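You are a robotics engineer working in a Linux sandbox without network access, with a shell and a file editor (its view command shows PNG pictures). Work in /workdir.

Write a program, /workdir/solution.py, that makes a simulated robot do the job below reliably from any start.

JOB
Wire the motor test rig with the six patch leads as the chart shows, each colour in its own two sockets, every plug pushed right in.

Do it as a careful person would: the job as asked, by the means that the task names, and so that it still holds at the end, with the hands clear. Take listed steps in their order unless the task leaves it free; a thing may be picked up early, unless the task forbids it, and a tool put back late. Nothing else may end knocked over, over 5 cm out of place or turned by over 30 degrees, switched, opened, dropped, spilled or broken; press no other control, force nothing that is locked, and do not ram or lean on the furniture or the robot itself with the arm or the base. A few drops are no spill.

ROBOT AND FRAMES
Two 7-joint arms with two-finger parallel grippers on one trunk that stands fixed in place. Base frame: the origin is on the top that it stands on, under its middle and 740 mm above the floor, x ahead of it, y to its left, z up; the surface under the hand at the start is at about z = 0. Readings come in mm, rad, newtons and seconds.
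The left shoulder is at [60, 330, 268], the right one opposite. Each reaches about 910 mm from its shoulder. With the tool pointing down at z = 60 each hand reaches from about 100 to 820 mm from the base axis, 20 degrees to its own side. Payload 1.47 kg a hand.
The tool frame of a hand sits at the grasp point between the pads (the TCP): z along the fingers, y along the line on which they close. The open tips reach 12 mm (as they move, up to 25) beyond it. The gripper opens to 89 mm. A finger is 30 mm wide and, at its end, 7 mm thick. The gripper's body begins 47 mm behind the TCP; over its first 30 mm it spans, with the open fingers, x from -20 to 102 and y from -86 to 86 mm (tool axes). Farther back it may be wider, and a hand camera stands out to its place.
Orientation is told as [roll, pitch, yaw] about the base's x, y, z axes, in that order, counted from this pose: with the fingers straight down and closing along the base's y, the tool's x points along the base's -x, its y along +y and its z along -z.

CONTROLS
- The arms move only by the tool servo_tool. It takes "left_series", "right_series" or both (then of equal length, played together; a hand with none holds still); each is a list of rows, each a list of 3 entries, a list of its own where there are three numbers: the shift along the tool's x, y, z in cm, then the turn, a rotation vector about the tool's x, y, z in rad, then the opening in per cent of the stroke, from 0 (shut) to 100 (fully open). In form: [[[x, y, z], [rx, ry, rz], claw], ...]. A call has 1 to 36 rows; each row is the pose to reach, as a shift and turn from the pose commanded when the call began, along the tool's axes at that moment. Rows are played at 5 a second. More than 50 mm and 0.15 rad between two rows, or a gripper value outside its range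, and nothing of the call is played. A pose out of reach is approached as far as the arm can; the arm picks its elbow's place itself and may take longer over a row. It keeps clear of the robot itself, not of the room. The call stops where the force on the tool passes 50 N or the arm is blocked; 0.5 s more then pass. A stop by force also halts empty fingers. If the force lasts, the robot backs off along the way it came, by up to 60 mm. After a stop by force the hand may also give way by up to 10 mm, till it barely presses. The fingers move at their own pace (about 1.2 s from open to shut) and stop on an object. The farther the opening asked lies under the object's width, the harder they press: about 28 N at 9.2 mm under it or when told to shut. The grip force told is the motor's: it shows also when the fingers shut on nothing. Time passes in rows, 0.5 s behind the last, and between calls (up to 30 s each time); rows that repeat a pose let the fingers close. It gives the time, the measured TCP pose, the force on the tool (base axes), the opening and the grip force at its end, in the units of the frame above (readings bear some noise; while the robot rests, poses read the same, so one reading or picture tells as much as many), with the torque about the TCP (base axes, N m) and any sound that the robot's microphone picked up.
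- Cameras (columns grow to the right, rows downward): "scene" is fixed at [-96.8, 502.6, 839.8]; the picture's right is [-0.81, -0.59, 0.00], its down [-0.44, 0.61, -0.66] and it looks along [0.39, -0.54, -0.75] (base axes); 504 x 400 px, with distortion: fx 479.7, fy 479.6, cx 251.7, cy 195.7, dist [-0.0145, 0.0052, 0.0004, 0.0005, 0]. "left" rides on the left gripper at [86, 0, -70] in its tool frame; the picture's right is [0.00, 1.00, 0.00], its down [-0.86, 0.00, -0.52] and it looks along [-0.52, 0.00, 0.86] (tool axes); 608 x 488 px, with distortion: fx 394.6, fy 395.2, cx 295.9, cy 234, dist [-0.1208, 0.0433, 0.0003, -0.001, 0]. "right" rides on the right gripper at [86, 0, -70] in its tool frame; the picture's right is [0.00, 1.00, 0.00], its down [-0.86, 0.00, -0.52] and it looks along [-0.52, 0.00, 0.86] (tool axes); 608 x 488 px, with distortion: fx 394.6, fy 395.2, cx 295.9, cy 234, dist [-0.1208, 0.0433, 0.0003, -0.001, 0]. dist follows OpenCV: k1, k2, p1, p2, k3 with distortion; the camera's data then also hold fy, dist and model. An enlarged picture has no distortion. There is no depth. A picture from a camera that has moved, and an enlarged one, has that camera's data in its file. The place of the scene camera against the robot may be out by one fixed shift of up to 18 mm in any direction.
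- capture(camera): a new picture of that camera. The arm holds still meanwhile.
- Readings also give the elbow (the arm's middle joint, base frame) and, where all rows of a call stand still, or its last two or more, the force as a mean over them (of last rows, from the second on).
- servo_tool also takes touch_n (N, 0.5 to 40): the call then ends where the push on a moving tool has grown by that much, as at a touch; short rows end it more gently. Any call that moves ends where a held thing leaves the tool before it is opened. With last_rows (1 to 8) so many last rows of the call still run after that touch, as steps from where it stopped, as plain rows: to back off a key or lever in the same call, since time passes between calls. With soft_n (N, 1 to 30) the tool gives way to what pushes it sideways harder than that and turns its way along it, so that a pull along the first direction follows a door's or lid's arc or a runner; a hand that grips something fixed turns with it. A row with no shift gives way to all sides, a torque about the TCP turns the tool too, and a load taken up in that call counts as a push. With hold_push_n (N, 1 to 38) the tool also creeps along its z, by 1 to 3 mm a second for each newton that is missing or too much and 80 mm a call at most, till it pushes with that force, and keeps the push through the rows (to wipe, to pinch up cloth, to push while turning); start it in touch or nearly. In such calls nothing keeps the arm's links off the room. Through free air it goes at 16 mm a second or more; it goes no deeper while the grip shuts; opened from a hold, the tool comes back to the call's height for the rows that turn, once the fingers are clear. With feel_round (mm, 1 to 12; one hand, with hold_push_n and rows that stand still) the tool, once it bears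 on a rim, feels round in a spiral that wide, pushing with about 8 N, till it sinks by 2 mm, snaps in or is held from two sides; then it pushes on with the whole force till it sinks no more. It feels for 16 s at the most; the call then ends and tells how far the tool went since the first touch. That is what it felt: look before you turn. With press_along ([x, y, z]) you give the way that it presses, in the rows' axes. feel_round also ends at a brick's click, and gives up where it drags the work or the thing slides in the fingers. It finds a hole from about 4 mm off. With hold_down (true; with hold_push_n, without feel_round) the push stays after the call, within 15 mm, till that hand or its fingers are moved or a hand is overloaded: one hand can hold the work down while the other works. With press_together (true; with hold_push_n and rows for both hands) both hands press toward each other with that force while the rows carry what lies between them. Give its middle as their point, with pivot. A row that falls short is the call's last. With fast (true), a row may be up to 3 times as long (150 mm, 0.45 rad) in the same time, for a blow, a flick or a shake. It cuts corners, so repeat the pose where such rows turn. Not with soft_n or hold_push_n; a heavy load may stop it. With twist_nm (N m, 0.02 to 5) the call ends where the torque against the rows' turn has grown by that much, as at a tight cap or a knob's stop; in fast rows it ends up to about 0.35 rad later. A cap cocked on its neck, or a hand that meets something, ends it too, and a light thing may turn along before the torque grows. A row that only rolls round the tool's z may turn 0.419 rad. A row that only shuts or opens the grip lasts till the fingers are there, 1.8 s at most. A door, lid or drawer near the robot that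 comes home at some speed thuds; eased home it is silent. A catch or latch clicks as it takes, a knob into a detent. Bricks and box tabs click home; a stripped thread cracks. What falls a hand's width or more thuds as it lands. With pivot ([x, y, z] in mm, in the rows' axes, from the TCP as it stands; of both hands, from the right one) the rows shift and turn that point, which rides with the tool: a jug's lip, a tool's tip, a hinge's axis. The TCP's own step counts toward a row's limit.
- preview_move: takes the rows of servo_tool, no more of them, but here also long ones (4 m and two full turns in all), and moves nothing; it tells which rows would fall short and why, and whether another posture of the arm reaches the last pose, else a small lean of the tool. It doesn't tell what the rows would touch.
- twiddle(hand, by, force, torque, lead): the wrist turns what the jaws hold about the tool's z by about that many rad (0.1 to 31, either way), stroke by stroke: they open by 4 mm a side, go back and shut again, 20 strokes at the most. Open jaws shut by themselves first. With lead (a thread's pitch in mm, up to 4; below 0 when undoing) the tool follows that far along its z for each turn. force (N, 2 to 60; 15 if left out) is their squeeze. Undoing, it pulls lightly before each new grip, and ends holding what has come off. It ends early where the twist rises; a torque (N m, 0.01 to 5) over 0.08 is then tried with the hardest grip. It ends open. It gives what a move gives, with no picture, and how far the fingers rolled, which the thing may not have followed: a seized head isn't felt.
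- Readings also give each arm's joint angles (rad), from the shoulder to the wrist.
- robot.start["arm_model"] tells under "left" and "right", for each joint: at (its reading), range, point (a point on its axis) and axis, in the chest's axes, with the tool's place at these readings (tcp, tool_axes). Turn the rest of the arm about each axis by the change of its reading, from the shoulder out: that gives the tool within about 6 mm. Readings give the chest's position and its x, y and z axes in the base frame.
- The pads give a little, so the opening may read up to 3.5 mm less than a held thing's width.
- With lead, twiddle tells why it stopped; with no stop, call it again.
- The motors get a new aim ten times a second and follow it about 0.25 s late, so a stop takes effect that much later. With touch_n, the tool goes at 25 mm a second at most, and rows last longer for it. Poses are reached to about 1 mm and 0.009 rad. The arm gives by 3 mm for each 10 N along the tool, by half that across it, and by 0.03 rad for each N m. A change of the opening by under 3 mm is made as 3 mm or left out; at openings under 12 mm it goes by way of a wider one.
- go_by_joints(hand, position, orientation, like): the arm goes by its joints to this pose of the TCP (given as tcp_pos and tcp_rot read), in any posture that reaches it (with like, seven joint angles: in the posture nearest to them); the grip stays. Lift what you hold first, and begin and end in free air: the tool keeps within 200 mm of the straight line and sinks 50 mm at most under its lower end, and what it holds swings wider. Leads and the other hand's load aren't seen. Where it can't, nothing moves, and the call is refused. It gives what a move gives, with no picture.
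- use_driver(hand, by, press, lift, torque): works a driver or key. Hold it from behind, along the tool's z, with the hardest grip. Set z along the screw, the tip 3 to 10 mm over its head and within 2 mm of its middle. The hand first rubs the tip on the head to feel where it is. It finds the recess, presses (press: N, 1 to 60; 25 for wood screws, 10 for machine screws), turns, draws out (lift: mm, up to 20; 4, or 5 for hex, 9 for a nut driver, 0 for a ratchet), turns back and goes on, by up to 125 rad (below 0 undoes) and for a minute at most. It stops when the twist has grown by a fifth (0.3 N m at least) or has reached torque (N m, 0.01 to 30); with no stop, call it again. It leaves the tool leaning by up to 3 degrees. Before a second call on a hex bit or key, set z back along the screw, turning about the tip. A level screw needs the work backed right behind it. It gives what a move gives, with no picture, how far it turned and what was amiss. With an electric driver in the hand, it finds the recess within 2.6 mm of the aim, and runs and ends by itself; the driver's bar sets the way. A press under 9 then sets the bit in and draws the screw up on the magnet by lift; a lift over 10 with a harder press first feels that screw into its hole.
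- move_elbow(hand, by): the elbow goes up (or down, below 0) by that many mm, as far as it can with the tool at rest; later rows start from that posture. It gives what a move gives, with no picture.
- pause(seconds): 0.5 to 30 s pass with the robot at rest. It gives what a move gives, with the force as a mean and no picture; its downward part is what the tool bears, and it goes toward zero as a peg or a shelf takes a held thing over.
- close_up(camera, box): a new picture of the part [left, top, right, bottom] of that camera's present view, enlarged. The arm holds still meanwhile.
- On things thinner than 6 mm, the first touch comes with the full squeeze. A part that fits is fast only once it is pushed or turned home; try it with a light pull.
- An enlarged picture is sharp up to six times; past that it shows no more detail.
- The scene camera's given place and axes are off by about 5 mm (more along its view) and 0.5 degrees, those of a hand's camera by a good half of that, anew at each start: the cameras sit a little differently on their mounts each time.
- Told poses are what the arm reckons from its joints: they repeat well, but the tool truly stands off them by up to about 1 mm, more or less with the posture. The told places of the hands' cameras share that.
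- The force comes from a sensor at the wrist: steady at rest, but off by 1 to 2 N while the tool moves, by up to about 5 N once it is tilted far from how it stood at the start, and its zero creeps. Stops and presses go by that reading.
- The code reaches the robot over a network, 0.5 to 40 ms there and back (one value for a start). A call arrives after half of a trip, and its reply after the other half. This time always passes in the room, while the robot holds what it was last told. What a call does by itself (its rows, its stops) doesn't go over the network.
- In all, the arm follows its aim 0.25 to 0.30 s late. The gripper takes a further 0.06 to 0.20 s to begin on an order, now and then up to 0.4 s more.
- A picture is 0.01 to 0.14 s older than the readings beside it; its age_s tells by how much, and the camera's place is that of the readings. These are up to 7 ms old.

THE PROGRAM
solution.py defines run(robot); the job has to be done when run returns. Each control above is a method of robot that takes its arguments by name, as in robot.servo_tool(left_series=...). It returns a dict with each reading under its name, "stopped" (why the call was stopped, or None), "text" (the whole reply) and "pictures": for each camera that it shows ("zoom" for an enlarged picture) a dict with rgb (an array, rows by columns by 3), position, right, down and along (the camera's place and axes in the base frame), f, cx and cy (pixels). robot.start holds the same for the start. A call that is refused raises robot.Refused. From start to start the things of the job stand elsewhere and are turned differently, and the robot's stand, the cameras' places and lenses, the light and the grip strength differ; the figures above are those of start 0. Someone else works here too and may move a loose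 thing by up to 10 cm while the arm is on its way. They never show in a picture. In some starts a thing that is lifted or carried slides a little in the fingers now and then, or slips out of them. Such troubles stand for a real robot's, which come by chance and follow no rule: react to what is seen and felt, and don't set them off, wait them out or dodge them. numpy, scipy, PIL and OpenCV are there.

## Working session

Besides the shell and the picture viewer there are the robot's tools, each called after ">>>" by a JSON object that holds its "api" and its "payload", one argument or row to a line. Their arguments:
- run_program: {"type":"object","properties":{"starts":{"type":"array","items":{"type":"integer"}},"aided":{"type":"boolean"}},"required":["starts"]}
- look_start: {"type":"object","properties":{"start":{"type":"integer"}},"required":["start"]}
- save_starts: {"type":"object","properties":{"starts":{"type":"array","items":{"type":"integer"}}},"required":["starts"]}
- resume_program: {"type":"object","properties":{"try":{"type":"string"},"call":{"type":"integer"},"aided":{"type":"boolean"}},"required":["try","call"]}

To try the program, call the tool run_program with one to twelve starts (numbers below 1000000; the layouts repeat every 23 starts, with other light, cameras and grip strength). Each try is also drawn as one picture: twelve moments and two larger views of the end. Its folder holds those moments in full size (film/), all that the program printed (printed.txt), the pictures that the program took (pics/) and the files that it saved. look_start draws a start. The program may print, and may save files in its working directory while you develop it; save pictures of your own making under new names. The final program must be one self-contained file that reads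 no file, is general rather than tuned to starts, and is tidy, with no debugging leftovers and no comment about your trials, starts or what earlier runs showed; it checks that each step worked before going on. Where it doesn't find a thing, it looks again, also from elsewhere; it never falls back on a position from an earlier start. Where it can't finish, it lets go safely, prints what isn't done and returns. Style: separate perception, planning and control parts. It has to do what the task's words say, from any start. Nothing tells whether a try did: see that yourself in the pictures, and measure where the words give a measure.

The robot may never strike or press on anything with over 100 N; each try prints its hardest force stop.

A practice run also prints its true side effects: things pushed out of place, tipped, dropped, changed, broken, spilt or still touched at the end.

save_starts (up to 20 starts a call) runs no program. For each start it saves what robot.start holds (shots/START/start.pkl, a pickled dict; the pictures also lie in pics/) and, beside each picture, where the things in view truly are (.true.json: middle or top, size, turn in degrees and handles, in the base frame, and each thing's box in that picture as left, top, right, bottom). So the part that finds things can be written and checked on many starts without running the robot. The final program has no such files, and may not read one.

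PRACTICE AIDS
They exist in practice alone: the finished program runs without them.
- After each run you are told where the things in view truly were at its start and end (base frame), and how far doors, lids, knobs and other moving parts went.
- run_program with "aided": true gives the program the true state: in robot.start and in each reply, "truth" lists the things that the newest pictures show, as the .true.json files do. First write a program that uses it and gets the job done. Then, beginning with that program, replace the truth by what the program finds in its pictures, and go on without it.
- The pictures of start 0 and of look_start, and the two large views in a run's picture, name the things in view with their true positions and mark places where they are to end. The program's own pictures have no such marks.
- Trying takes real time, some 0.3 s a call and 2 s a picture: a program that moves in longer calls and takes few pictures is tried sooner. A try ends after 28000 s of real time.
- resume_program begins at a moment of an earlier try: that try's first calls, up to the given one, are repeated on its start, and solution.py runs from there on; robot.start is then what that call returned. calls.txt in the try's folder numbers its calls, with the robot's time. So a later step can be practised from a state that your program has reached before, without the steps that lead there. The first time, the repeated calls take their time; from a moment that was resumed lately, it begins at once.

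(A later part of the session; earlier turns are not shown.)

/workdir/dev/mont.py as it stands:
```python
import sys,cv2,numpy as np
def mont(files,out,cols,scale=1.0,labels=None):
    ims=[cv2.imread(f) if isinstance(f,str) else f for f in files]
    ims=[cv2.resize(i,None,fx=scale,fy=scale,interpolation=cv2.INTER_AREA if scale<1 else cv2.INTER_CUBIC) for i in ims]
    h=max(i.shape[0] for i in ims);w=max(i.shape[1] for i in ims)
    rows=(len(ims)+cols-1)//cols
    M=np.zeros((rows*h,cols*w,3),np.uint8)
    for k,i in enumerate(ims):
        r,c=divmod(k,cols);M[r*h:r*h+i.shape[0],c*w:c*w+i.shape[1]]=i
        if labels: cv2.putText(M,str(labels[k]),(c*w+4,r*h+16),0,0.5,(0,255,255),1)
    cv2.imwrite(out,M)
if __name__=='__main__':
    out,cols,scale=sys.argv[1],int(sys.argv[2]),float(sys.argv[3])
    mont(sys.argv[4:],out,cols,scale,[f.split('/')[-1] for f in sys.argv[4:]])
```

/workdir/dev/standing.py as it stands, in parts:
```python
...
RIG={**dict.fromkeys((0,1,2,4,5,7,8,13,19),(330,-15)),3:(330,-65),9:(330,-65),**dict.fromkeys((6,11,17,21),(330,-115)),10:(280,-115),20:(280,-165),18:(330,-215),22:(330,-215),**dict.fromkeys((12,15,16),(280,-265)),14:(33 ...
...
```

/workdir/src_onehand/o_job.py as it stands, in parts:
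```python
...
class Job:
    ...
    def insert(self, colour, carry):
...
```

>>> {"api": "run_program", "payload": {
  "starts": [161,163,165,166,168,169,171,172,174,175,178,180]
}}

```text
start 161: the program ran to its end; ended at 2000 s after 1288 calls; force stops 0; side effects: none; picture: runs/042_start161/film.png
truly, at the start (base frame, mm): red patch lead middle [272.0, 312.0, 24.0]; red banana plug middle [175.0, 304.0, 9.0], turned 41.0 degrees; red banana plug middle [373.0, 315.0, 26.0], turned -178.0 degrees; black patch lead middle [406.0, 225.0, 17.0]; black banana plug middle [314.0, 255.0, 26.0], turned -5.0 degrees; black banana plug middle [472.0, 203.0, 6.0], turned -103.0 degrees; white patch lead middle [330.0, 285.0, 24.0]; white banana plug middle [230.0, 289.0, 24.0], turned 0.0 degrees; white banana plug middle [430.0, 289.0, 24.0], turned 180.0 degrees; yellow patch lead middle [330.0, -323.0, 24.0]; yellow banana plug middle [430.0, -319.0, 24.0], turned 180.0 degrees; blue patch lead middle [356.0, -329.0, 26.0]; blue banana plug middle [304.0, -309.0, 26.0], turned 50.0 degrees; blue banana plug middle [351.0, -294.0, 26.0], turned -32.0 degrees; green patch lead middle [391.0, -347.0, 29.0]; green banana plug middle [293.0, -369.0, 27.0], turned 13.0 degrees
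truly, at the end (base frame, mm): red patch lead middle [381.0, 83.0, 70.0]; red banana plug middle [383.0, 40.0, 46.0], turned 45.0 degrees; red banana plug middle [356.0, 138.0, 46.0], turned -18.0 degrees; black patch lead middle [295.0, 82.0, 58.0]; black banana plug middle [252.0, 36.0, 46.0], turned -10.0 degrees; black banana plug middle [301.0, 135.0, 46.0], turned -108.0 degrees; white patch lead middle [209.0, 59.0, 48.0]; white banana plug middle [244.0, -14.0, 46.0], turned 162.0 degrees; white banana plug middle [248.0, 137.0, 46.0], turned -151.0 degrees; yellow patch lead middle [365.0, 13.0, 65.0]; yellow banana plug middle [302.0, 37.0, 46.0], turned -2.0 degrees; yellow banana plug middle [381.0, -63.0, 46.0], turned 74.0 degrees; blue patch lead middle [302.0, -154.0, 50.0]; blue banana plug middle [256.0, -170.0, 46.0], turned -9.0 degrees; blue banana plug middle [298.0, -71.0, 46.0], turned -90.0 degrees; green patch lead middle [262.0, -113.0, 49.0]
Setback: there is no plug in OUT
Setback: no way to take the hanging black plug
Setback: no way to take the hanging black plug
Setback: no way to take the hanging black plug
Setback: no way to take the hanging black plug
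Setback: no way to take the hanging black plug
Setback: no way to take the hanging black plug
Setback: the fingers shut to 0.0 mm
All six leads are plugged in as the chart shows.

start 163: the program ran to its end; ended at 1524 s after 1021 calls; force stops 0; side effects: none; picture: runs/042_start163/film.png
truly, at the start (base frame, mm): red patch lead middle [408.0, 362.0, 3.0]; red banana plug middle [308.0, 374.0, 6.0], turned -7.0 degrees; red banana plug middle [486.0, 335.0, 6.0], turned 85.0 degrees; black patch lead middle [391.0, 239.0, 25.0]; black banana plug middle [290.0, 232.0, 26.0], turned 4.0 degrees; black banana plug middle [479.0, 238.0, 9.0], turned 133.0 degrees; white patch lead middle [420.0, 288.0, 22.0]; white banana plug middle [320.0, 304.0, 26.0], turned -9.0 degrees; white banana plug middle [515.0, 278.0, 8.0], turned -131.0 degrees; yellow patch lead middle [420.0, -294.0, 23.0]; yellow banana plug middle [319.0, -296.0, 27.0], turned 4.0 degrees; yellow banana plug middle [519.0, -294.0, 8.0], turned -176.0 degrees; blue patch lead middle [418.0, -240.0, 5.0]; blue banana plug middle [320.0, -250.0, 21.0], turned 4.0 degrees; blue banana plug middle [502.0, -249.0, 7.0], turned 104.0 degrees; green patch lead middle [385.0, -388.0, 3.0]
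truly, at the end (base frame, mm): red patch lead middle [367.0, 69.0, 57.0]; red banana plug middle [377.0, 34.0, 46.0], turned -140.0 degrees; red banana plug middle [356.0, 139.0, 46.0], turned 2.0 degrees; black patch lead middle [268.0, 73.0, 63.0]; black banana plug middle [302.0, 135.0, 46.0], turned -88.0 degrees; black banana plug middle [245.0, 40.0, 46.0], turned 139.0 degrees; white patch lead middle [217.0, 71.0, 59.0]; white banana plug middle [248.0, 139.0, 46.0], turned 177.0 degrees; white banana plug middle [246.0, -12.0, 46.0], turned 121.0 degrees; yellow patch lead middle [316.0, -23.0, 47.0]; yellow banana plug middle [377.0, -70.0, 46.0], turned -141.0 degrees; yellow banana plug middle [294.0, 38.0, 46.0], turned 168.0 degrees; blue patch lead middle [286.0, -110.0, 56.0]; blue banana plug middle [251.0, -165.0, 46.0], turned 106.0 degrees; blue banana plug middle [294.0, -67.0, 46.0], turned -174.0 degrees; green patch lead middle [286.0, -109.0, 47.0]
Setback: the right hand fell 155 mm and 0.33 rad short: stopped in row 6 (right hand): the held thing left the tool; the commanded pose is now the measured one
All six leads are plugged in as the chart shows.

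start 165: the program ran to its end; ended at 1999 s after 1304 calls; force stops 2, the hardest at 50 N; side effects: none; picture: runs/042_start165/film.png
truly, at the start (base frame, mm): red patch lead middle [432.0, 353.0, 16.0]; red banana plug middle [335.0, 374.0, 7.0], turned -7.0 degrees; red banana plug middle [495.0, 322.0, 6.0], turned 38.0 degrees; black patch lead middle [445.0, 250.0, 24.0]; black banana plug middle [345.0, 236.0, 26.0], turned 10.0 degrees; black banana plug middle [529.0, 246.0, 9.0], turned 112.0 degrees; white patch lead middle [578.0, 349.0, 10.0]; white banana plug middle [488.0, 306.0, 20.0], turned 24.0 degrees; white banana plug middle [664.0, 392.0, 7.0], turned -142.0 degrees; yellow patch lead middle [403.0, -309.0, 23.0]; yellow banana plug middle [313.0, -311.0, 26.0], turned -30.0 degrees; yellow banana plug middle [484.0, -300.0, 6.0], turned 157.0 degrees; blue patch lead middle [431.0, -249.0, 5.0]; blue banana plug middle [334.0, -259.0, 24.0], turned 6.0 degrees; blue banana plug middle [504.0, -258.0, 5.0], turned 63.0 degrees; green patch lead middle [389.0, -382.0, 17.0]
truly, at the end (base frame, mm): red patch lead middle [384.0, 90.0, 50.0]; red banana plug middle [383.0, 39.0, 46.0], turned 34.0 degrees; red banana plug middle [356.0, 138.0, 46.0], turned -11.0 degrees; black patch lead middle [265.0, 72.0, 54.0]; black banana plug middle [303.0, 135.0, 46.0], turned -83.0 degrees; black banana plug middle [244.0, 38.0, 46.0], turned 164.0 degrees; white patch lead middle [263.0, 57.0, 49.0]; white banana plug middle [255.0, 136.0, 46.0], turned -45.0 degrees; white banana plug middle [246.0, -12.0, 46.0], turned 121.0 degrees; yellow patch lead middle [320.0, -23.0, 49.0]; yellow banana plug middle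 [376.0, -67.0, 46.0], turned 172.0 degrees; yellow banana plug middle [298.0, 33.0, 46.0], turned -91.0 degrees; blue patch lead middle [292.0, -104.0, 57.0]; blue banana plug middle [253.0, -165.0, 46.0], turned 66.0 degrees; blue banana plug middle [299.0, -71.0, 46.0], turned -75.0 degrees; green patch lead middle [286.0, -137.0, 48.0]
Setback: no way to take the hanging green plug
Setback: the green plug is not home in MINUS
Setback: the pin didn't go into the socket
Setback: the right hand can't turn the lead
Setback: there is no plug in IN
All six leads are plugged in as the chart shows.

start 166: the program ran to its end; ended at 1865 s after 1250 calls; force stops 0; side effects: none; picture: runs/042_start166/film.png
truly, at the start (base frame, mm): red patch lead middle [239.0, 348.0, 20.0]; red banana plug middle [336.0, 370.0, 7.0], turned -169.0 degrees; black patch lead middle [226.0, 236.0, 21.0]; black banana plug middle [131.0, 214.0, 6.0], turned 46.0 degrees; black banana plug middle [324.0, 258.0, 27.0], turned -168.0 degrees; white patch lead middle [330.0, 285.0, 24.0]; white banana plug middle [230.0, 289.0, 24.0], turned 0.0 degrees; white banana plug middle [430.0, 289.0, 24.0], turned 180.0 degrees; yellow patch lead middle [231.0, -319.0, 28.0]; yellow banana plug middle [158.0, -314.0, 9.0], turned -141.0 degrees; yellow banana plug middle [331.0, -317.0, 27.0], turned -176.0 degrees; blue patch lead middle [341.0, -302.0, 24.0]; blue banana plug middle [302.0, -319.0, 26.0], turned -27.0 degrees; blue banana plug middle [351.0, -283.0, 26.0], turned 114.0 degrees; green patch lead middle [398.0, -348.0, 24.0]; green banana plug middle [297.0, -346.0, 31.0], turned -3.0 degrees
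truly, at the end (base frame, mm): red patch lead middle [367.0, 96.0, 46.0]; red banana plug middle [355.0, 137.0, 46.0], turned -29.0 degrees; red banana plug middle [376.0, 38.0, 46.0], turned 169.0 degrees; black patch lead middle [254.0, 100.0, 50.0]; black banana plug middle [302.0, 135.0, 46.0], turned -83.0 degrees; black banana plug middle [246.0, 40.0, 46.0], turned 120.0 degrees; white patch lead middle [289.0, 52.0, 50.0]; white banana plug middle [252.0, -14.0, 46.0], turned 11.0 degrees; white banana plug middle [254.0, 136.0, 46.0], turned -62.0 degrees; yellow patch lead middle [345.0, -10.0, 47.0]; yellow banana plug middle [300.0, 33.0, 46.0], turned -59.0 degrees; yellow banana plug middle [382.0, -64.0, 46.0], turned 54.0 degrees; blue patch lead middle [247.0, -133.0, 57.0]; blue banana plug middle [296.0, -71.0, 46.0], turned -119.0 degrees; blue banana plug middle [248.0, -169.0, 46.0], turned -179.0 degrees; green patch lead middle [302.0, -104.0, 51.0]
Setback: no way to take the hanging green plug
Setback: the left arm has no way to the plug
Setback: the pin didn't go into the socket
Setback: the left hand fell 4 mm and 0.02 rad short: None
Setback: the cable has come taut
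Setback: there is no plug in +12 V
Setback: the red plug is not home in +12 V
All six leads are plugged in as the chart shows.

start 168: the program ran to its end; ended at 3557 s after 2221 calls; force stops 3, the hardest at 50 N; side effects: none; picture: runs/042_start168/film.png
truly, at the start (base frame, mm): red patch lead middle [244.0, 295.0, 30.0]; red banana plug middle [152.0, 270.0, 8.0], turned 11.0 degrees; red banana plug middle [341.0, 313.0, 40.0], turned -174.0 degrees; black patch lead middle [370.0, 232.0, 27.0]; black banana plug middle [308.0, 275.0, 25.0], turned -129.0 degrees; black banana plug middle [463.0, 206.0, 8.0], turned -150.0 degrees; white patch lead middle [425.0, 293.0, 24.0]; white banana plug middle [326.0, 275.0, 31.0], turned 10.0 degrees; white banana plug middle [517.0, 291.0, 7.0], turned 141.0 degrees; yellow patch lead middle [496.0, -282.0, 14.0]; yellow banana plug middle [403.0, -312.0, 35.0], turned 15.0 degrees; yellow banana plug middle [590.0, -260.0, 7.0], turned 168.0 degrees; blue patch lead middle [378.0, -297.0, 23.0]; blue banana plug middle [322.0, -330.0, 26.0], turned -18.0 degrees; blue banana plug middle [356.0, -283.0, 26.0], turned 80.0 degrees; green patch lead middle [460.0, -391.0, 13.0]
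truly, at the end (base frame, mm): red patch lead middle [350.0, 88.0, 49.0]; red banana plug middle [380.0, 41.0, 46.0], turned 90.0 degrees; red banana plug middle [355.0, 136.0, 46.0], turned -46.0 degrees; black patch lead middle [301.0, 86.0, 50.0]; black banana plug middle [304.0, 136.0, 46.0], turned -62.0 degrees; black banana plug middle [252.0, 38.0, 46.0], turned 11.0 degrees; white patch lead middle [234.0, 51.0, 49.0]; white banana plug middle [249.0, 137.0, 46.0], turned -141.0 degrees; white banana plug middle [244.0, -15.0, 46.0], turned 171.0 degrees; yellow patch lead middle [335.0, -17.0, 36.0]; yellow banana plug middle [302.0, 38.0, 46.0], turned 12.0 degrees; yellow banana plug middle [376.0, -66.0, 46.0], turned 172.0 degrees; blue patch lead middle [275.0, -133.0, 53.0]; blue banana plug middle [297.0, -71.0, 46.0], turned -105.0 degrees; blue banana plug middle [250.0, -166.0, 46.0], turned 120.0 degrees; green patch lead middle [253.0, -113.0, 47.0]
Setback: there is no plug in OUT A
Setback: the left arm has no way to get there
Setback: the left arm has no way to get there
Setback: the left arm has no way to the plug
Setback: the left arm has no way to get there
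Setback: the white plug is not home in PULSE
Setback: the white plug is not home in PULSE
Setback: the white plug is not home in PULSE
Setback: the white plug is not home in PULSE
Setback: the cable has come taut
Setback: the cable has come taut
Setback: the cable has come taut
Setback: the cable has come taut
Setback: the cable has come taut
Setback: the cable has come taut
Setback: the cable has come taut
Setback: there is no plug in GROUND
Setback: there is no plug in GROUND
Setback: the black plug doesn't hang where it should
Setback: there is no plug in GROUND
Setback: the black plug doesn't hang where it should
All six leads are plugged in as the chart shows.

start 169: the program ran to its end; ended at 1775 s after 1164 calls; force stops 0; side effects: none; picture: runs/042_start169/film.png
truly, at the start (base frame, mm): red patch lead middle [347.0, 308.0, 24.0]; red banana plug middle [304.0, 298.0, 26.0], turned 90.0 degrees; red banana plug middle [352.0, 323.0, 27.0], turned 110.0 degrees; black patch lead middle [407.0, 222.0, 14.0]; black banana plug middle [313.0, 254.0, 29.0], turned -27.0 degrees; black banana plug middle [504.0, 202.0, 5.0], turned 173.0 degrees; white patch lead middle [428.0, 290.0, 24.0]; white banana plug middle [331.0, 269.0, 27.0], turned 15.0 degrees; white banana plug middle [497.0, 287.0, 6.0], turned 54.0 degrees; yellow patch lead middle [406.0, -342.0, 23.0]; yellow banana plug middle [312.0, -322.0, 26.0], turned -17.0 degrees; yellow banana plug middle [482.0, -308.0, 6.0], turned -98.0 degrees; blue patch lead middle [345.0, -330.0, 22.0]; blue banana plug middle [262.0, -340.0, 26.0], turned 69.0 degrees; blue banana plug middle [427.0, -348.0, 26.0], turned -104.0 degrees; green patch lead middle [349.0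, -459.0, 3.0]
truly, at the end (base frame, mm): red patch lead middle [367.0, 92.0, 70.0]; red banana plug middle [382.0, 40.0, 46.0], turned 59.0 degrees; red banana plug middle [356.0, 139.0, 46.0], turned -1.0 degrees; black patch lead middle [309.0, 76.0, 52.0]; black banana plug middle [251.0, 35.0, 46.0], turned -28.0 degrees; black banana plug middle [305.0, 136.0, 46.0], turned -41.0 degrees; white patch lead middle [243.0, 51.0, 49.0]; white banana plug middle [244.0, -14.0, 46.0], turned 171.0 degrees; white banana plug middle [249.0, 136.0, 46.0], turned -130.0 degrees; yellow patch lead middle [351.0, 2.0, 52.0]; yellow banana plug middle [377.0, -64.0, 46.0], turned 134.0 degrees; yellow banana plug middle [300.0, 33.0, 46.0], turned -62.0 degrees; blue patch lead middle [246.0, -117.0, 62.0]; blue banana plug middle [248.0, -170.0, 46.0], turned -174.0 degrees; blue banana plug middle [298.0, -71.0, 46.0], turned -89.0 degrees; green patch lead middle [266.0, -123.0, 63.0]
Setback: the lead slipped out of the fingers
Setback: the right arm has no way to get there
Setback: the lead slipped out of the fingers
All six leads are plugged in as the chart shows.

start 171: the program ran to its end; ended at 2403 s after 1520 calls; force stops 0; side effects: none; picture: runs/042_start171/film.png
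truly, at the start (base frame, mm): red patch lead middle [406.0, 243.0, 18.0]; red banana plug middle [305.0, 238.0, 26.0], turned 1.0 degrees; red banana plug middle [475.0, 233.0, 5.0], turned 55.0 degrees; black patch lead middle [321.0, 126.0, 18.0]; black banana plug middle [258.0, 161.0, 26.0], turned -141.0 degrees; black banana plug middle [420.0, 109.0, 6.0], turned -166.0 degrees; white patch lead middle [226.0, 162.0, 29.0]; white banana plug middle [145.0, 169.0, 18.0], turned -95.0 degrees; white banana plug middle [326.0, 174.0, 27.0], turned -173.0 degrees; yellow patch lead middle [365.0, -396.0, 23.0]; yellow banana plug middle [280.0, -449.0, 26.0], turned 32.0 degrees; yellow banana plug middle [430.0, -367.0, 6.0], turned 96.0 degrees; blue patch lead middle [298.0, -411.0, 34.0]; blue banana plug middle [206.0, -404.0, 26.0], turned 19.0 degrees; blue banana plug middle [380.0, -440.0, 29.0], turned -108.0 degrees; green patch lead middle [339.0, -471.0, 27.0]
truly, at the end (base frame, mm): red patch lead middle [325.0, 1.0, 48.0]; red banana plug middle [326.0, -62.0, 46.0], turned 164.0 degrees; red banana plug middle [306.0, 40.0, 46.0], turned 17.0 degrees; black patch lead middle [213.0, 1.0, 50.0]; black banana plug middle [251.0, 35.0, 46.0], turned -111.0 degrees; black banana plug middle [197.0, -59.0, 46.0], turned 103.0 degrees; white patch lead middle [198.0, -41.0, 53.0]; white banana plug middle [199.0, 37.0, 46.0], turned -148.0 degrees; white banana plug middle [195.0, -113.0, 46.0], turned 140.0 degrees; yellow patch lead middle [296.0, -94.0, 46.0]; yellow banana plug middle [327.0, -165.0, 46.0], turned 142.0 degrees; yellow banana plug middle [249.0, -67.0, 46.0], turned -78.0 degrees; blue patch lead middle [206.0, -216.0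, 47.0]; blue banana plug middle [203.0, -265.0, 46.0], turned 76.0 degrees; blue banana plug middle [247.0, -171.0, 46.0], turned -105.0 degrees; green patch lead middle [251.0, -186.0, 51.0]
Setback: there is no plug in +12 V
Setback: the cable has come taut
Setback: the left arm has no way to get there
Setback: the left hand fell 37 mm and 0.37 rad short: stopped in row 5 (right hand): the held thing left the tool; the commanded pose is now the measured one
Setback: the right hand can't turn the lead
Setback: the right hand can't turn the lead
Setback: the right hand can't turn the lead
Setback: the right hand can't turn the lead
Setback: the right hand can't turn the lead
Setback: the left hand fell 158 mm and 0.34 rad short: stopped in row 6 (left hand): the held thing left the tool; the commanded pose is now the measured one
Setback: there is no plug in GROUND
Setback: the right arm has no way to get there
Setback: the plug has turned too far in the fingers
All six leads are plugged in as the chart shows.

start 172: the program ran to its end; ended at 1566 s after 1023 calls; force stops 1, the hardest at 50 N; side effects: none; picture: runs/042_start172/film.png
truly, at the start (base frame, mm): red patch lead middle [366.0, 209.0, 23.0]; red banana plug middle [302.0, 190.0, 26.0], turned -32.0 degrees; red banana plug middle [355.0, 223.0, 26.0], turned 79.0 degrees; black patch lead middle [403.0, 115.0, 24.0]; black banana plug middle [310.0, 149.0, 25.0], turned -28.0 degrees; black banana plug middle [472.0, 87.0, 10.0], turned 11.0 degrees; white patch lead middle [240.0, 173.0, 24.0]; white banana plug middle [150.0, 191.0, 14.0], turned -32.0 degrees; white banana plug middle [339.0, 168.0, 26.0], turned 179.0 degrees; yellow patch lead middle [330.0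, -423.0, 24.0]; yellow banana plug middle [230.0, -419.0, 24.0], turned 0.0 degrees; yellow banana plug middle [430.0, -419.0, 24.0], turned 180.0 degrees; blue patch lead middle [306.0, -416.0, 27.0]; blue banana plug middle [300.0, -408.0, 27.0], turned 131.0 degrees; blue banana plug middle [344.0, -388.0, 26.0], turned -143.0 degrees; green patch lead middle [258.0, -460.0, 25.0]
truly, at the end (base frame, mm): red patch lead middle [364.0, 1.0, 66.0]; red banana plug middle [376.0, -62.0, 46.0], turned 159.0 degrees; red banana plug middle [356.0, 39.0, 46.0], turned -2.0 degrees; black patch lead middle [297.0, -7.0, 48.0]; black banana plug middle [305.0, 36.0, 46.0], turned -39.0 degrees; black banana plug middle [252.0, -63.0, 46.0], turned 1.0 degrees; white patch lead middle [231.0, -44.0, 60.0]; white banana plug middle [245.0, -113.0, 46.0], turned 146.0 degrees; white banana plug middle [253.0, 35.0, 46.0], turned -77.0 degrees; yellow patch lead middle [364.0, -78.0, 54.0]; yellow banana plug middle [301.0, -60.0, 46.0], turned 44.0 degrees; yellow banana plug middle [381.0, -163.0, 46.0], turned 76.0 degrees; blue patch lead middle [274.0, -185.0, 45.0]; blue banana plug middle [294.0, -165.0, 46.0], turned 151.0 degrees; blue banana plug middle [251.0, -265.0, 46.0], turned 103.0 degrees; green patch lead middle [245.0, -247.0, 52.0]
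Setback: something stops the fingers 18 mm too high
All six leads are plugged in as the chart shows.

start 174: the program ran to its end; ended at 1571 s after 1058 calls; force stops 0; side effects: none; picture: runs/042_start174/film.png
truly, at the start (base frame, mm): red patch lead middle [443.0, 365.0, 2.0]; red banana plug middle [343.0, 374.0, 6.0], turned -5.0 degrees; red banana plug middle [518.0, 347.0, 5.0], turned 70.0 degrees; black patch lead middle [372.0, 220.0, 17.0]; black banana plug middle [310.0, 254.0, 26.0], turned -148.0 degrees; black banana plug middle [471.0, 208.0, 6.0], turned -158.0 degrees; white patch lead middle [330.0, 285.0, 24.0]; white banana plug middle [230.0, 289.0, 24.0], turned 0.0 degrees; white banana plug middle [430.0, 289.0, 24.0], turned 180.0 degrees; yellow patch lead middle [421.0, -326.0, 25.0]; yellow banana plug middle [321.0, -317.0, 27.0], turned -7.0 degrees; yellow banana plug middle [513.0, -321.0, 9.0], turned -100.0 degrees; blue patch lead middle [269.0, -279.0, 20.0]; blue banana plug middle [184.0, -241.0, 6.0], turned -40.0 degrees; blue banana plug middle [346.0, -295.0, 25.0], turned -81.0 degrees; green patch lead middle [342.0, -443.0, 5.0]
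truly, at the end (base frame, mm): red patch lead middle [386.0, 91.0, 65.0]; red banana plug middle [383.0, 39.0, 46.0], turned 32.0 degrees; red banana plug middle [356.0, 139.0, 46.0], turned 1.0 degrees; black patch lead middle [272.0, 91.0, 46.0]; black banana plug middle [304.0, 136.0, 46.0], turned -56.0 degrees; black banana plug middle [252.0, 37.0, 46.0], turned 2.0 degrees; white patch lead middle [289.0, 52.0, 51.0]; white banana plug middle [252.0, -14.0, 46.0], turned 9.0 degrees; white banana plug middle [254.0, 136.0, 46.0], turned -60.0 degrees; yellow patch lead middle [320.0, -39.0, 52.0]; yellow banana plug middle [376.0, -69.0, 46.0], turned -155.0 degrees; yellow banana plug middle [299.0, 33.0, 46.0], turned -76.0 degrees; blue patch lead middle [311.0, -126.0, 58.0]; blue banana plug middle [300.0, -71.0, 46.0], turned -61.0 degrees; blue banana plug middle [255.0, -166.0, 46.0], turned 42.0 degrees; green patch lead middle [242.0, -148.0, 52.0]
Setback: the left hand can't turn the lead
All six leads are plugged in as the chart shows.

start 175: the program ran to its end; ended at 2562 s after 1679 calls; force stops 2, the hardest at 50 N; side effects: none; picture: runs/042_start175/film.png
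truly, at the start (base frame, mm): red patch lead middle [306.0, 3.0, 31.0]; red banana plug middle [297.0, 4.0, 32.0], turned 160.0 degrees; red banana plug middle [337.0, 33.0, 26.0], turned -150.0 degrees; black patch lead middle [218.0, -89.0, 3.0]; black banana plug middle [317.0, -84.0, 15.0], turned -171.0 degrees; white patch lead middle [330.0, -15.0, 24.0]; white banana plug middle [230.0, -11.0, 24.0], turned 0.0 degrees; white banana plug middle [430.0, -11.0, 24.0], turned 180.0 degrees; yellow patch lead middle [330.0, -623.0, 24.0]; yellow banana plug middle [230.0, -619.0, 24.0], turned 0.0 degrees; yellow banana plug middle [430.0, -619.0, 24.0], turned 180.0 degrees; blue patch lead middle [122.0, -599.0, 11.0]; blue banana plug middle [44.0, -614.0, 10.0], turned -146.0 degrees; blue banana plug middle [218.0, -588.0, 25.0], turned -171.0 degrees; green patch lead middle [226.0, -669.0, 21.0]; green banana plug middle [142.0, -645.0, 7.0], turned -64.0 degrees
truly, at the end (base frame, mm): red patch lead middle [402.0, -215.0, 55.0]; red banana plug middle [356.0, -160.0, 46.0], turned 8.0 degrees; red banana plug middle [384.0, -263.0, 46.0], turned -4.0 degrees; black patch lead middle [294.0, -216.0, 47.0]; black banana plug middle [299.0, -159.0, 46.0], turned 150.0 degrees; black banana plug middle [251.0, -265.0, 46.0], turned -28.0 degrees; white patch lead middle [210.0, -244.0, 53.0]; white banana plug middle [249.0, -164.0, 46.0], turned -134.0 degrees; white banana plug middle [244.0, -314.0, 46.0], turned 169.0 degrees; yellow patch lead middle [366.0, -306.0, 56.0]; yellow banana plug middle [302.0, -262.0, 46.0], turned 11.0 degrees; yellow banana plug middle [383.0, -365.0, 46.0], turned 28.0 degrees; blue patch lead middle [265.0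, -407.0, 48.0]; blue banana plug middle [300.0, -370.0, 46.0], turned -59.0 degrees; blue banana plug middle [249.0, -466.0, 46.0], turned 135.0 degrees; green patch lead middle [270.0, -423.0, 51.0]
Setback: the red plug is not home in IN
Setback: the red plug is not home in IN
Setback: the cable has come taut
Setback: the pin didn't go into the socket
Setback: something stops the fingers 10 mm too high
Setback: the right hand fell 130 mm and 0.04 rad short: stopped in row 7 (right hand): the held thing left the tool; the commanded pose is now the measured one
Setback: the pin didn't go into the socket
All six leads are plugged in as the chart shows.

start 178: the program ran to its end; ended at 1332 s after 925 calls; force stops 1, the hardest at 50 N; side effects: none; picture: runs/042_start178/film.png
truly, at the start (base frame, mm): red patch lead middle [522.0, 226.0, 13.0]; red banana plug middle [423.0, 232.0, 26.0], turned -2.0 degrees; red banana plug middle [598.0, 232.0, 11.0], turned -82.0 degrees; black patch lead middle [254.0, 127.0, 22.0]; black banana plug middle [181.0, 129.0, 9.0], turned -149.0 degrees; black banana plug middle [353.0, 144.0, 26.0], turned -161.0 degrees; white patch lead middle [247.0, 161.0, 24.0]; white banana plug middle [179.0, 175.0, 6.0], turned 42.0 degrees; white banana plug middle [303.0, 156.0, 37.0], turned -64.0 degrees; yellow patch lead middle [330.0, -423.0, 24.0]; yellow banana plug middle [230.0, -419.0, 24.0], turned 0.0 degrees; yellow banana plug middle [430.0, -419.0, 24.0], turned -180.0 degrees; blue patch lead middle [348.0, -453.0, 24.0]; blue banana plug middle [300.0, -416.0, 29.0], turned -43.0 degrees; blue banana plug middle [349.0, -394.0, 26.0], turned -53.0 degrees; green patch lead middle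 [271.0, -456.0, 23.0]
truly, at the end (base frame, mm): red patch lead middle [405.0, -1.0, 46.0]; red banana plug middle [356.0, 38.0, 46.0], turned -8.0 degrees; red banana plug middle [384.0, -62.0, 46.0], turned 12.0 degrees; black patch lead middle [272.0, -31.0, 46.0]; black banana plug middle [247.0, -59.0, 46.0], turned 111.0 degrees; black banana plug middle [303.0, 35.0, 46.0], turned -81.0 degrees; white patch lead middle [245.0, -41.0, 47.0]; white banana plug middle [251.0, -113.0, 46.0], turned 30.0 degrees; white banana plug middle [250.0, 35.0, 46.0], turned -120.0 degrees; yellow patch lead middle [364.0, -78.0, 54.0]; yellow banana plug middle [301.0, -60.0, 46.0], turned 45.0 degrees; yellow banana plug middle [381.0, -163.0, 46.0], turned 75.0 degrees; blue patch lead middle [273.0, -227.0, 62.0]; blue banana plug middle [248.0, -268.0, 46.0], turned 163.0 degrees; blue banana plug middle [301.0, -170.0, 46.0], turned -46.0 degrees; green patch lead middle [248.0, -251.0, 57.0]
Setback: the right hand can't turn the lead
All six leads are plugged in as the chart shows.

start 180: the program ran to its end; ended at 1769 s after 1155 calls; force stops 1, the hardest at 50 N; side effects: none; picture: runs/042_start180/film.png
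truly, at the start (base frame, mm): red patch lead middle [326.0, 305.0, 35.0]; red banana plug middle [306.0, 286.0, 28.0], turned -55.0 degrees; red banana plug middle [353.0, 324.0, 26.0], turned 95.0 degrees; black patch lead middle [425.0, 227.0, 18.0]; black banana plug middle [327.0, 215.0, 20.0], turned 8.0 degrees; black banana plug middle [515.0, 242.0, 7.0], turned -179.0 degrees; white patch lead middle [330.0, 285.0, 24.0]; white banana plug middle [230.0, 289.0, 24.0], turned 0.0 degrees; white banana plug middle [430.0, 289.0, 24.0], turned -180.0 degrees; yellow patch lead middle [416.0, -296.0, 22.0]; yellow banana plug middle [316.0, -313.0, 26.0], turned 7.0 degrees; yellow banana plug middle [488.0, -293.0, 8.0], turned 61.0 degrees; blue patch lead middle [438.0, -282.0, 20.0]; blue banana plug middle [338.0, -284.0, 26.0], turned 2.0 degrees; blue banana plug middle [518.0, -266.0, 6.0], turned -66.0 degrees; green patch lead middle [277.0, -325.0, 27.0]
truly, at the end (base frame, mm): red patch lead middle [362.0, 78.0, 53.0]; red banana plug middle [377.0, 39.0, 46.0], turned 148.0 degrees; red banana plug middle [356.0, 139.0, 46.0], turned 0.0 degrees; black patch lead middle [270.0, 79.0, 52.0]; black banana plug middle [244.0, 38.0, 46.0], turned 157.0 degrees; black banana plug middle [303.0, 135.0, 46.0], turned -69.0 degrees; white patch lead middle [212.0, 55.0, 48.0]; white banana plug middle [244.0, -15.0, 46.0], turned 176.0 degrees; white banana plug middle [249.0, 137.0, 46.0], turned -149.0 degrees; yellow patch lead middle [320.0, -9.0, 46.0]; yellow banana plug middle [376.0, -68.0, 46.0], turned -170.0 degrees; yellow banana plug middle [300.0, 40.0, 46.0], turned 52.0 degrees; blue patch lead middle [285.0, -122.0, 49.0]; blue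 banana plug middle [249.0, -166.0, 46.0], turned 130.0 degrees; blue banana plug middle [297.0, -71.0, 46.0], turned -106.0 degrees; green patch lead middle [254.0, -144.0, 50.0]
Setback: the red plug is not home in IN
Setback: the red plug is not home in IN
All six leads are plugged in as the chart shows.
```

```bash
cd /workdir; python3 - <<'E'
import cv2,glob,sys,json,numpy as np
sys.path.insert(0,'dev')
from mont import mont
from standing import RIG
S=[161,163,165,166,168,169,171,172,174,175,178,180]
ims=[]
for s in S:
    im=cv2.imread(sorted(glob.glob(f'runs/042_start{s}/film/*.png'))[-1])[:,68:572]
    j=json.load(open(f'runs/042_start{s}/pics/000_scene.json')); R=np.array([j['right'],j['down'],j['along']]); x,y=RIG[s%23]
    p=R@(np.array([x-20,y,45])-j['position']); u,v=j['f']*p[0]/p[2]+j['cx'],j['f']*p[1]/p[2]+j['cy']; r=j['f']*235/p[2]
    k=240/r; M=np.array([[k,0,240-k*u],[0,k,170-k*v]])
    ims.append(cv2.warpAffine(im,M,(480,340),flags=cv2.INTER_CUBIC))
mont(ims,'view/a.png',4,1.0,S)
E
md5sum solution.py runs/042_start180/solution.py; grep -n -i 'open(\|pickle\|truth\|debug\|import os\|imread\|imwrite' solution.py; grep -n -i '#.*\b\(start [0-9]\|trial\|earlier run\|practice\)' solution.py; tail -32 solution.py
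```

```text
9e4685534a87c1dd6af1d6f2dc01199c  solution.py
9e4685534a87c1dd6af1d6f2dc01199c  runs/042_start180/solution.py
    def finish(self):
        """Lets go of what is still held, takes both hands away, and says what isn't done."""
        with contextlib.suppress(*TROUBLES):
            if self.work.holds:
                self.put_down()
        self.cell.room.lead = None
        self.cell.park_both()
        undone = [f"{colour} in {name}" for colour, names in self.wiring.items() for name in names
                  if name not in self.seats or not self.seats[name].home]
        print("Not plugged in: " + ", ".join(undone) if undone else "All six leads are plugged in as the chart shows.")


def set_up(robot):
    """Finds the rig, calibrates the arms by it and reads the chart; None if that doesn't work in a few goes."""
    arms = Arms(robot)
    for _ in range(3):
        try:
            cell = Cell(arms)
            cell.calibrate()
            return Job(cell, cell.read_wiring())
        except TROUBLES as trouble:
            print("Setback:", trouble)
    return None


def run(robot):
    job = set_up(robot)
    if job is None:
        print("Nothing is plugged in: the rig or its chart can't be made out.")
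        return
    job.wire()
    job.finish()
```

View /workdir/view/a.png

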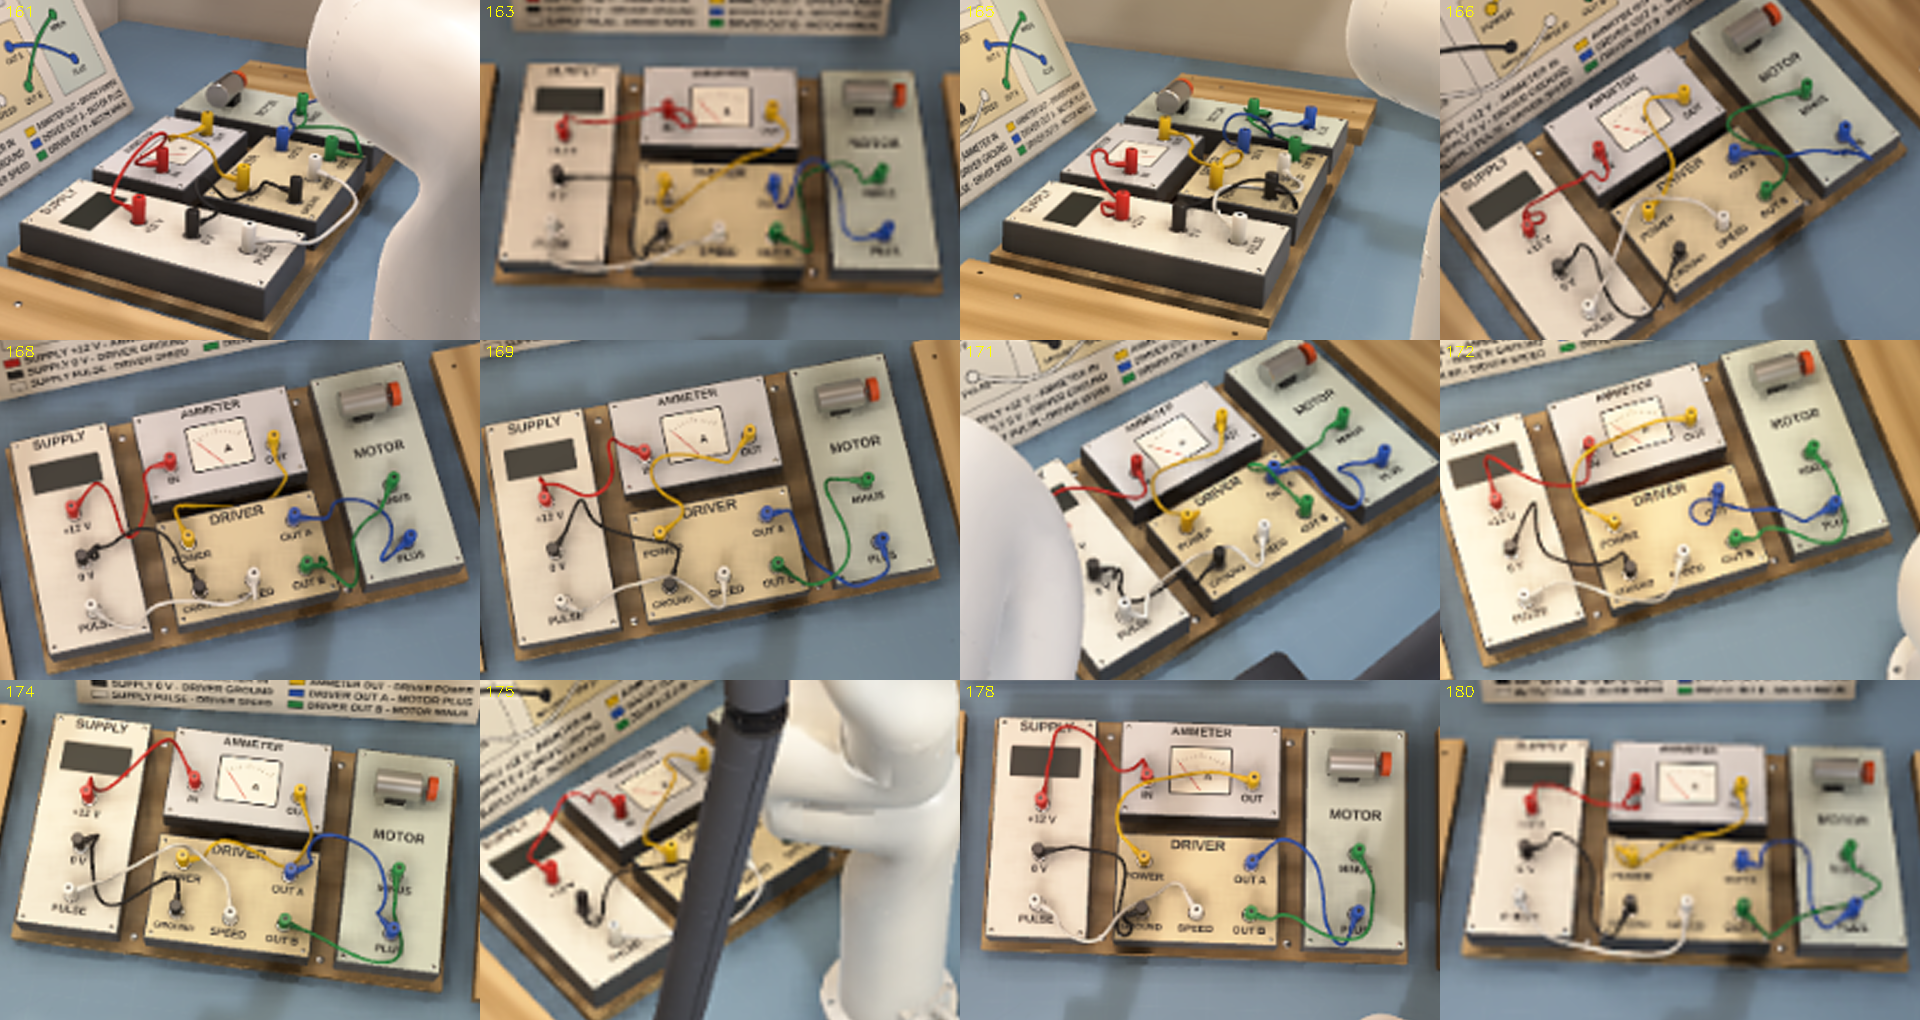

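```bash
cd /workdir; python3 - <<'E'
import cv2,glob,sys,os
sys.path.insert(0,'dev')
from mont import mont
im=cv2.imread('runs/042_start175/film.png')[600:,700:1220]
fs=sorted(glob.glob('runs/042_start175/film/*.png'))[-3:-1]
mont([im]+[cv2.imread(f)[:,60:580] for f in fs],'view/a.png',3,1.25,['end']+[os.path.basename(f) for f in fs])
E
grep -c "left the tool\|slipped out" runs/042_*/printed.txt
```

```text
runs/042_start161/printed.txt:0
runs/042_start163/printed.txt:1
runs/042_start165/printed.txt:0
runs/042_start166/printed.txt:0
runs/042_start168/printed.txt:0
runs/042_start169/printed.txt:2
runs/042_start171/printed.txt:2
runs/042_start172/printed.txt:0
runs/042_start174/printed.txt:0
runs/042_start175/printed.txt:1
runs/042_start178/printed.txt:0
runs/042_start180/printed.txt:0
```

View /workdir/view/a.png

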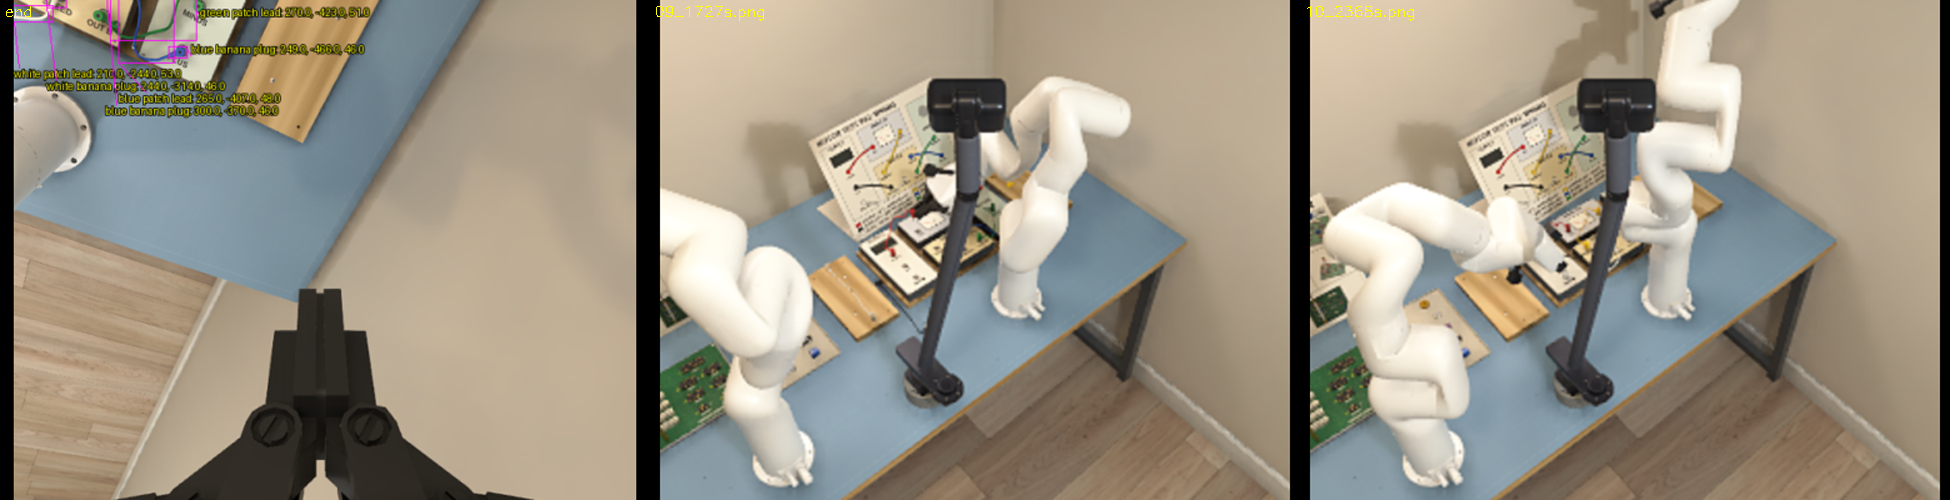

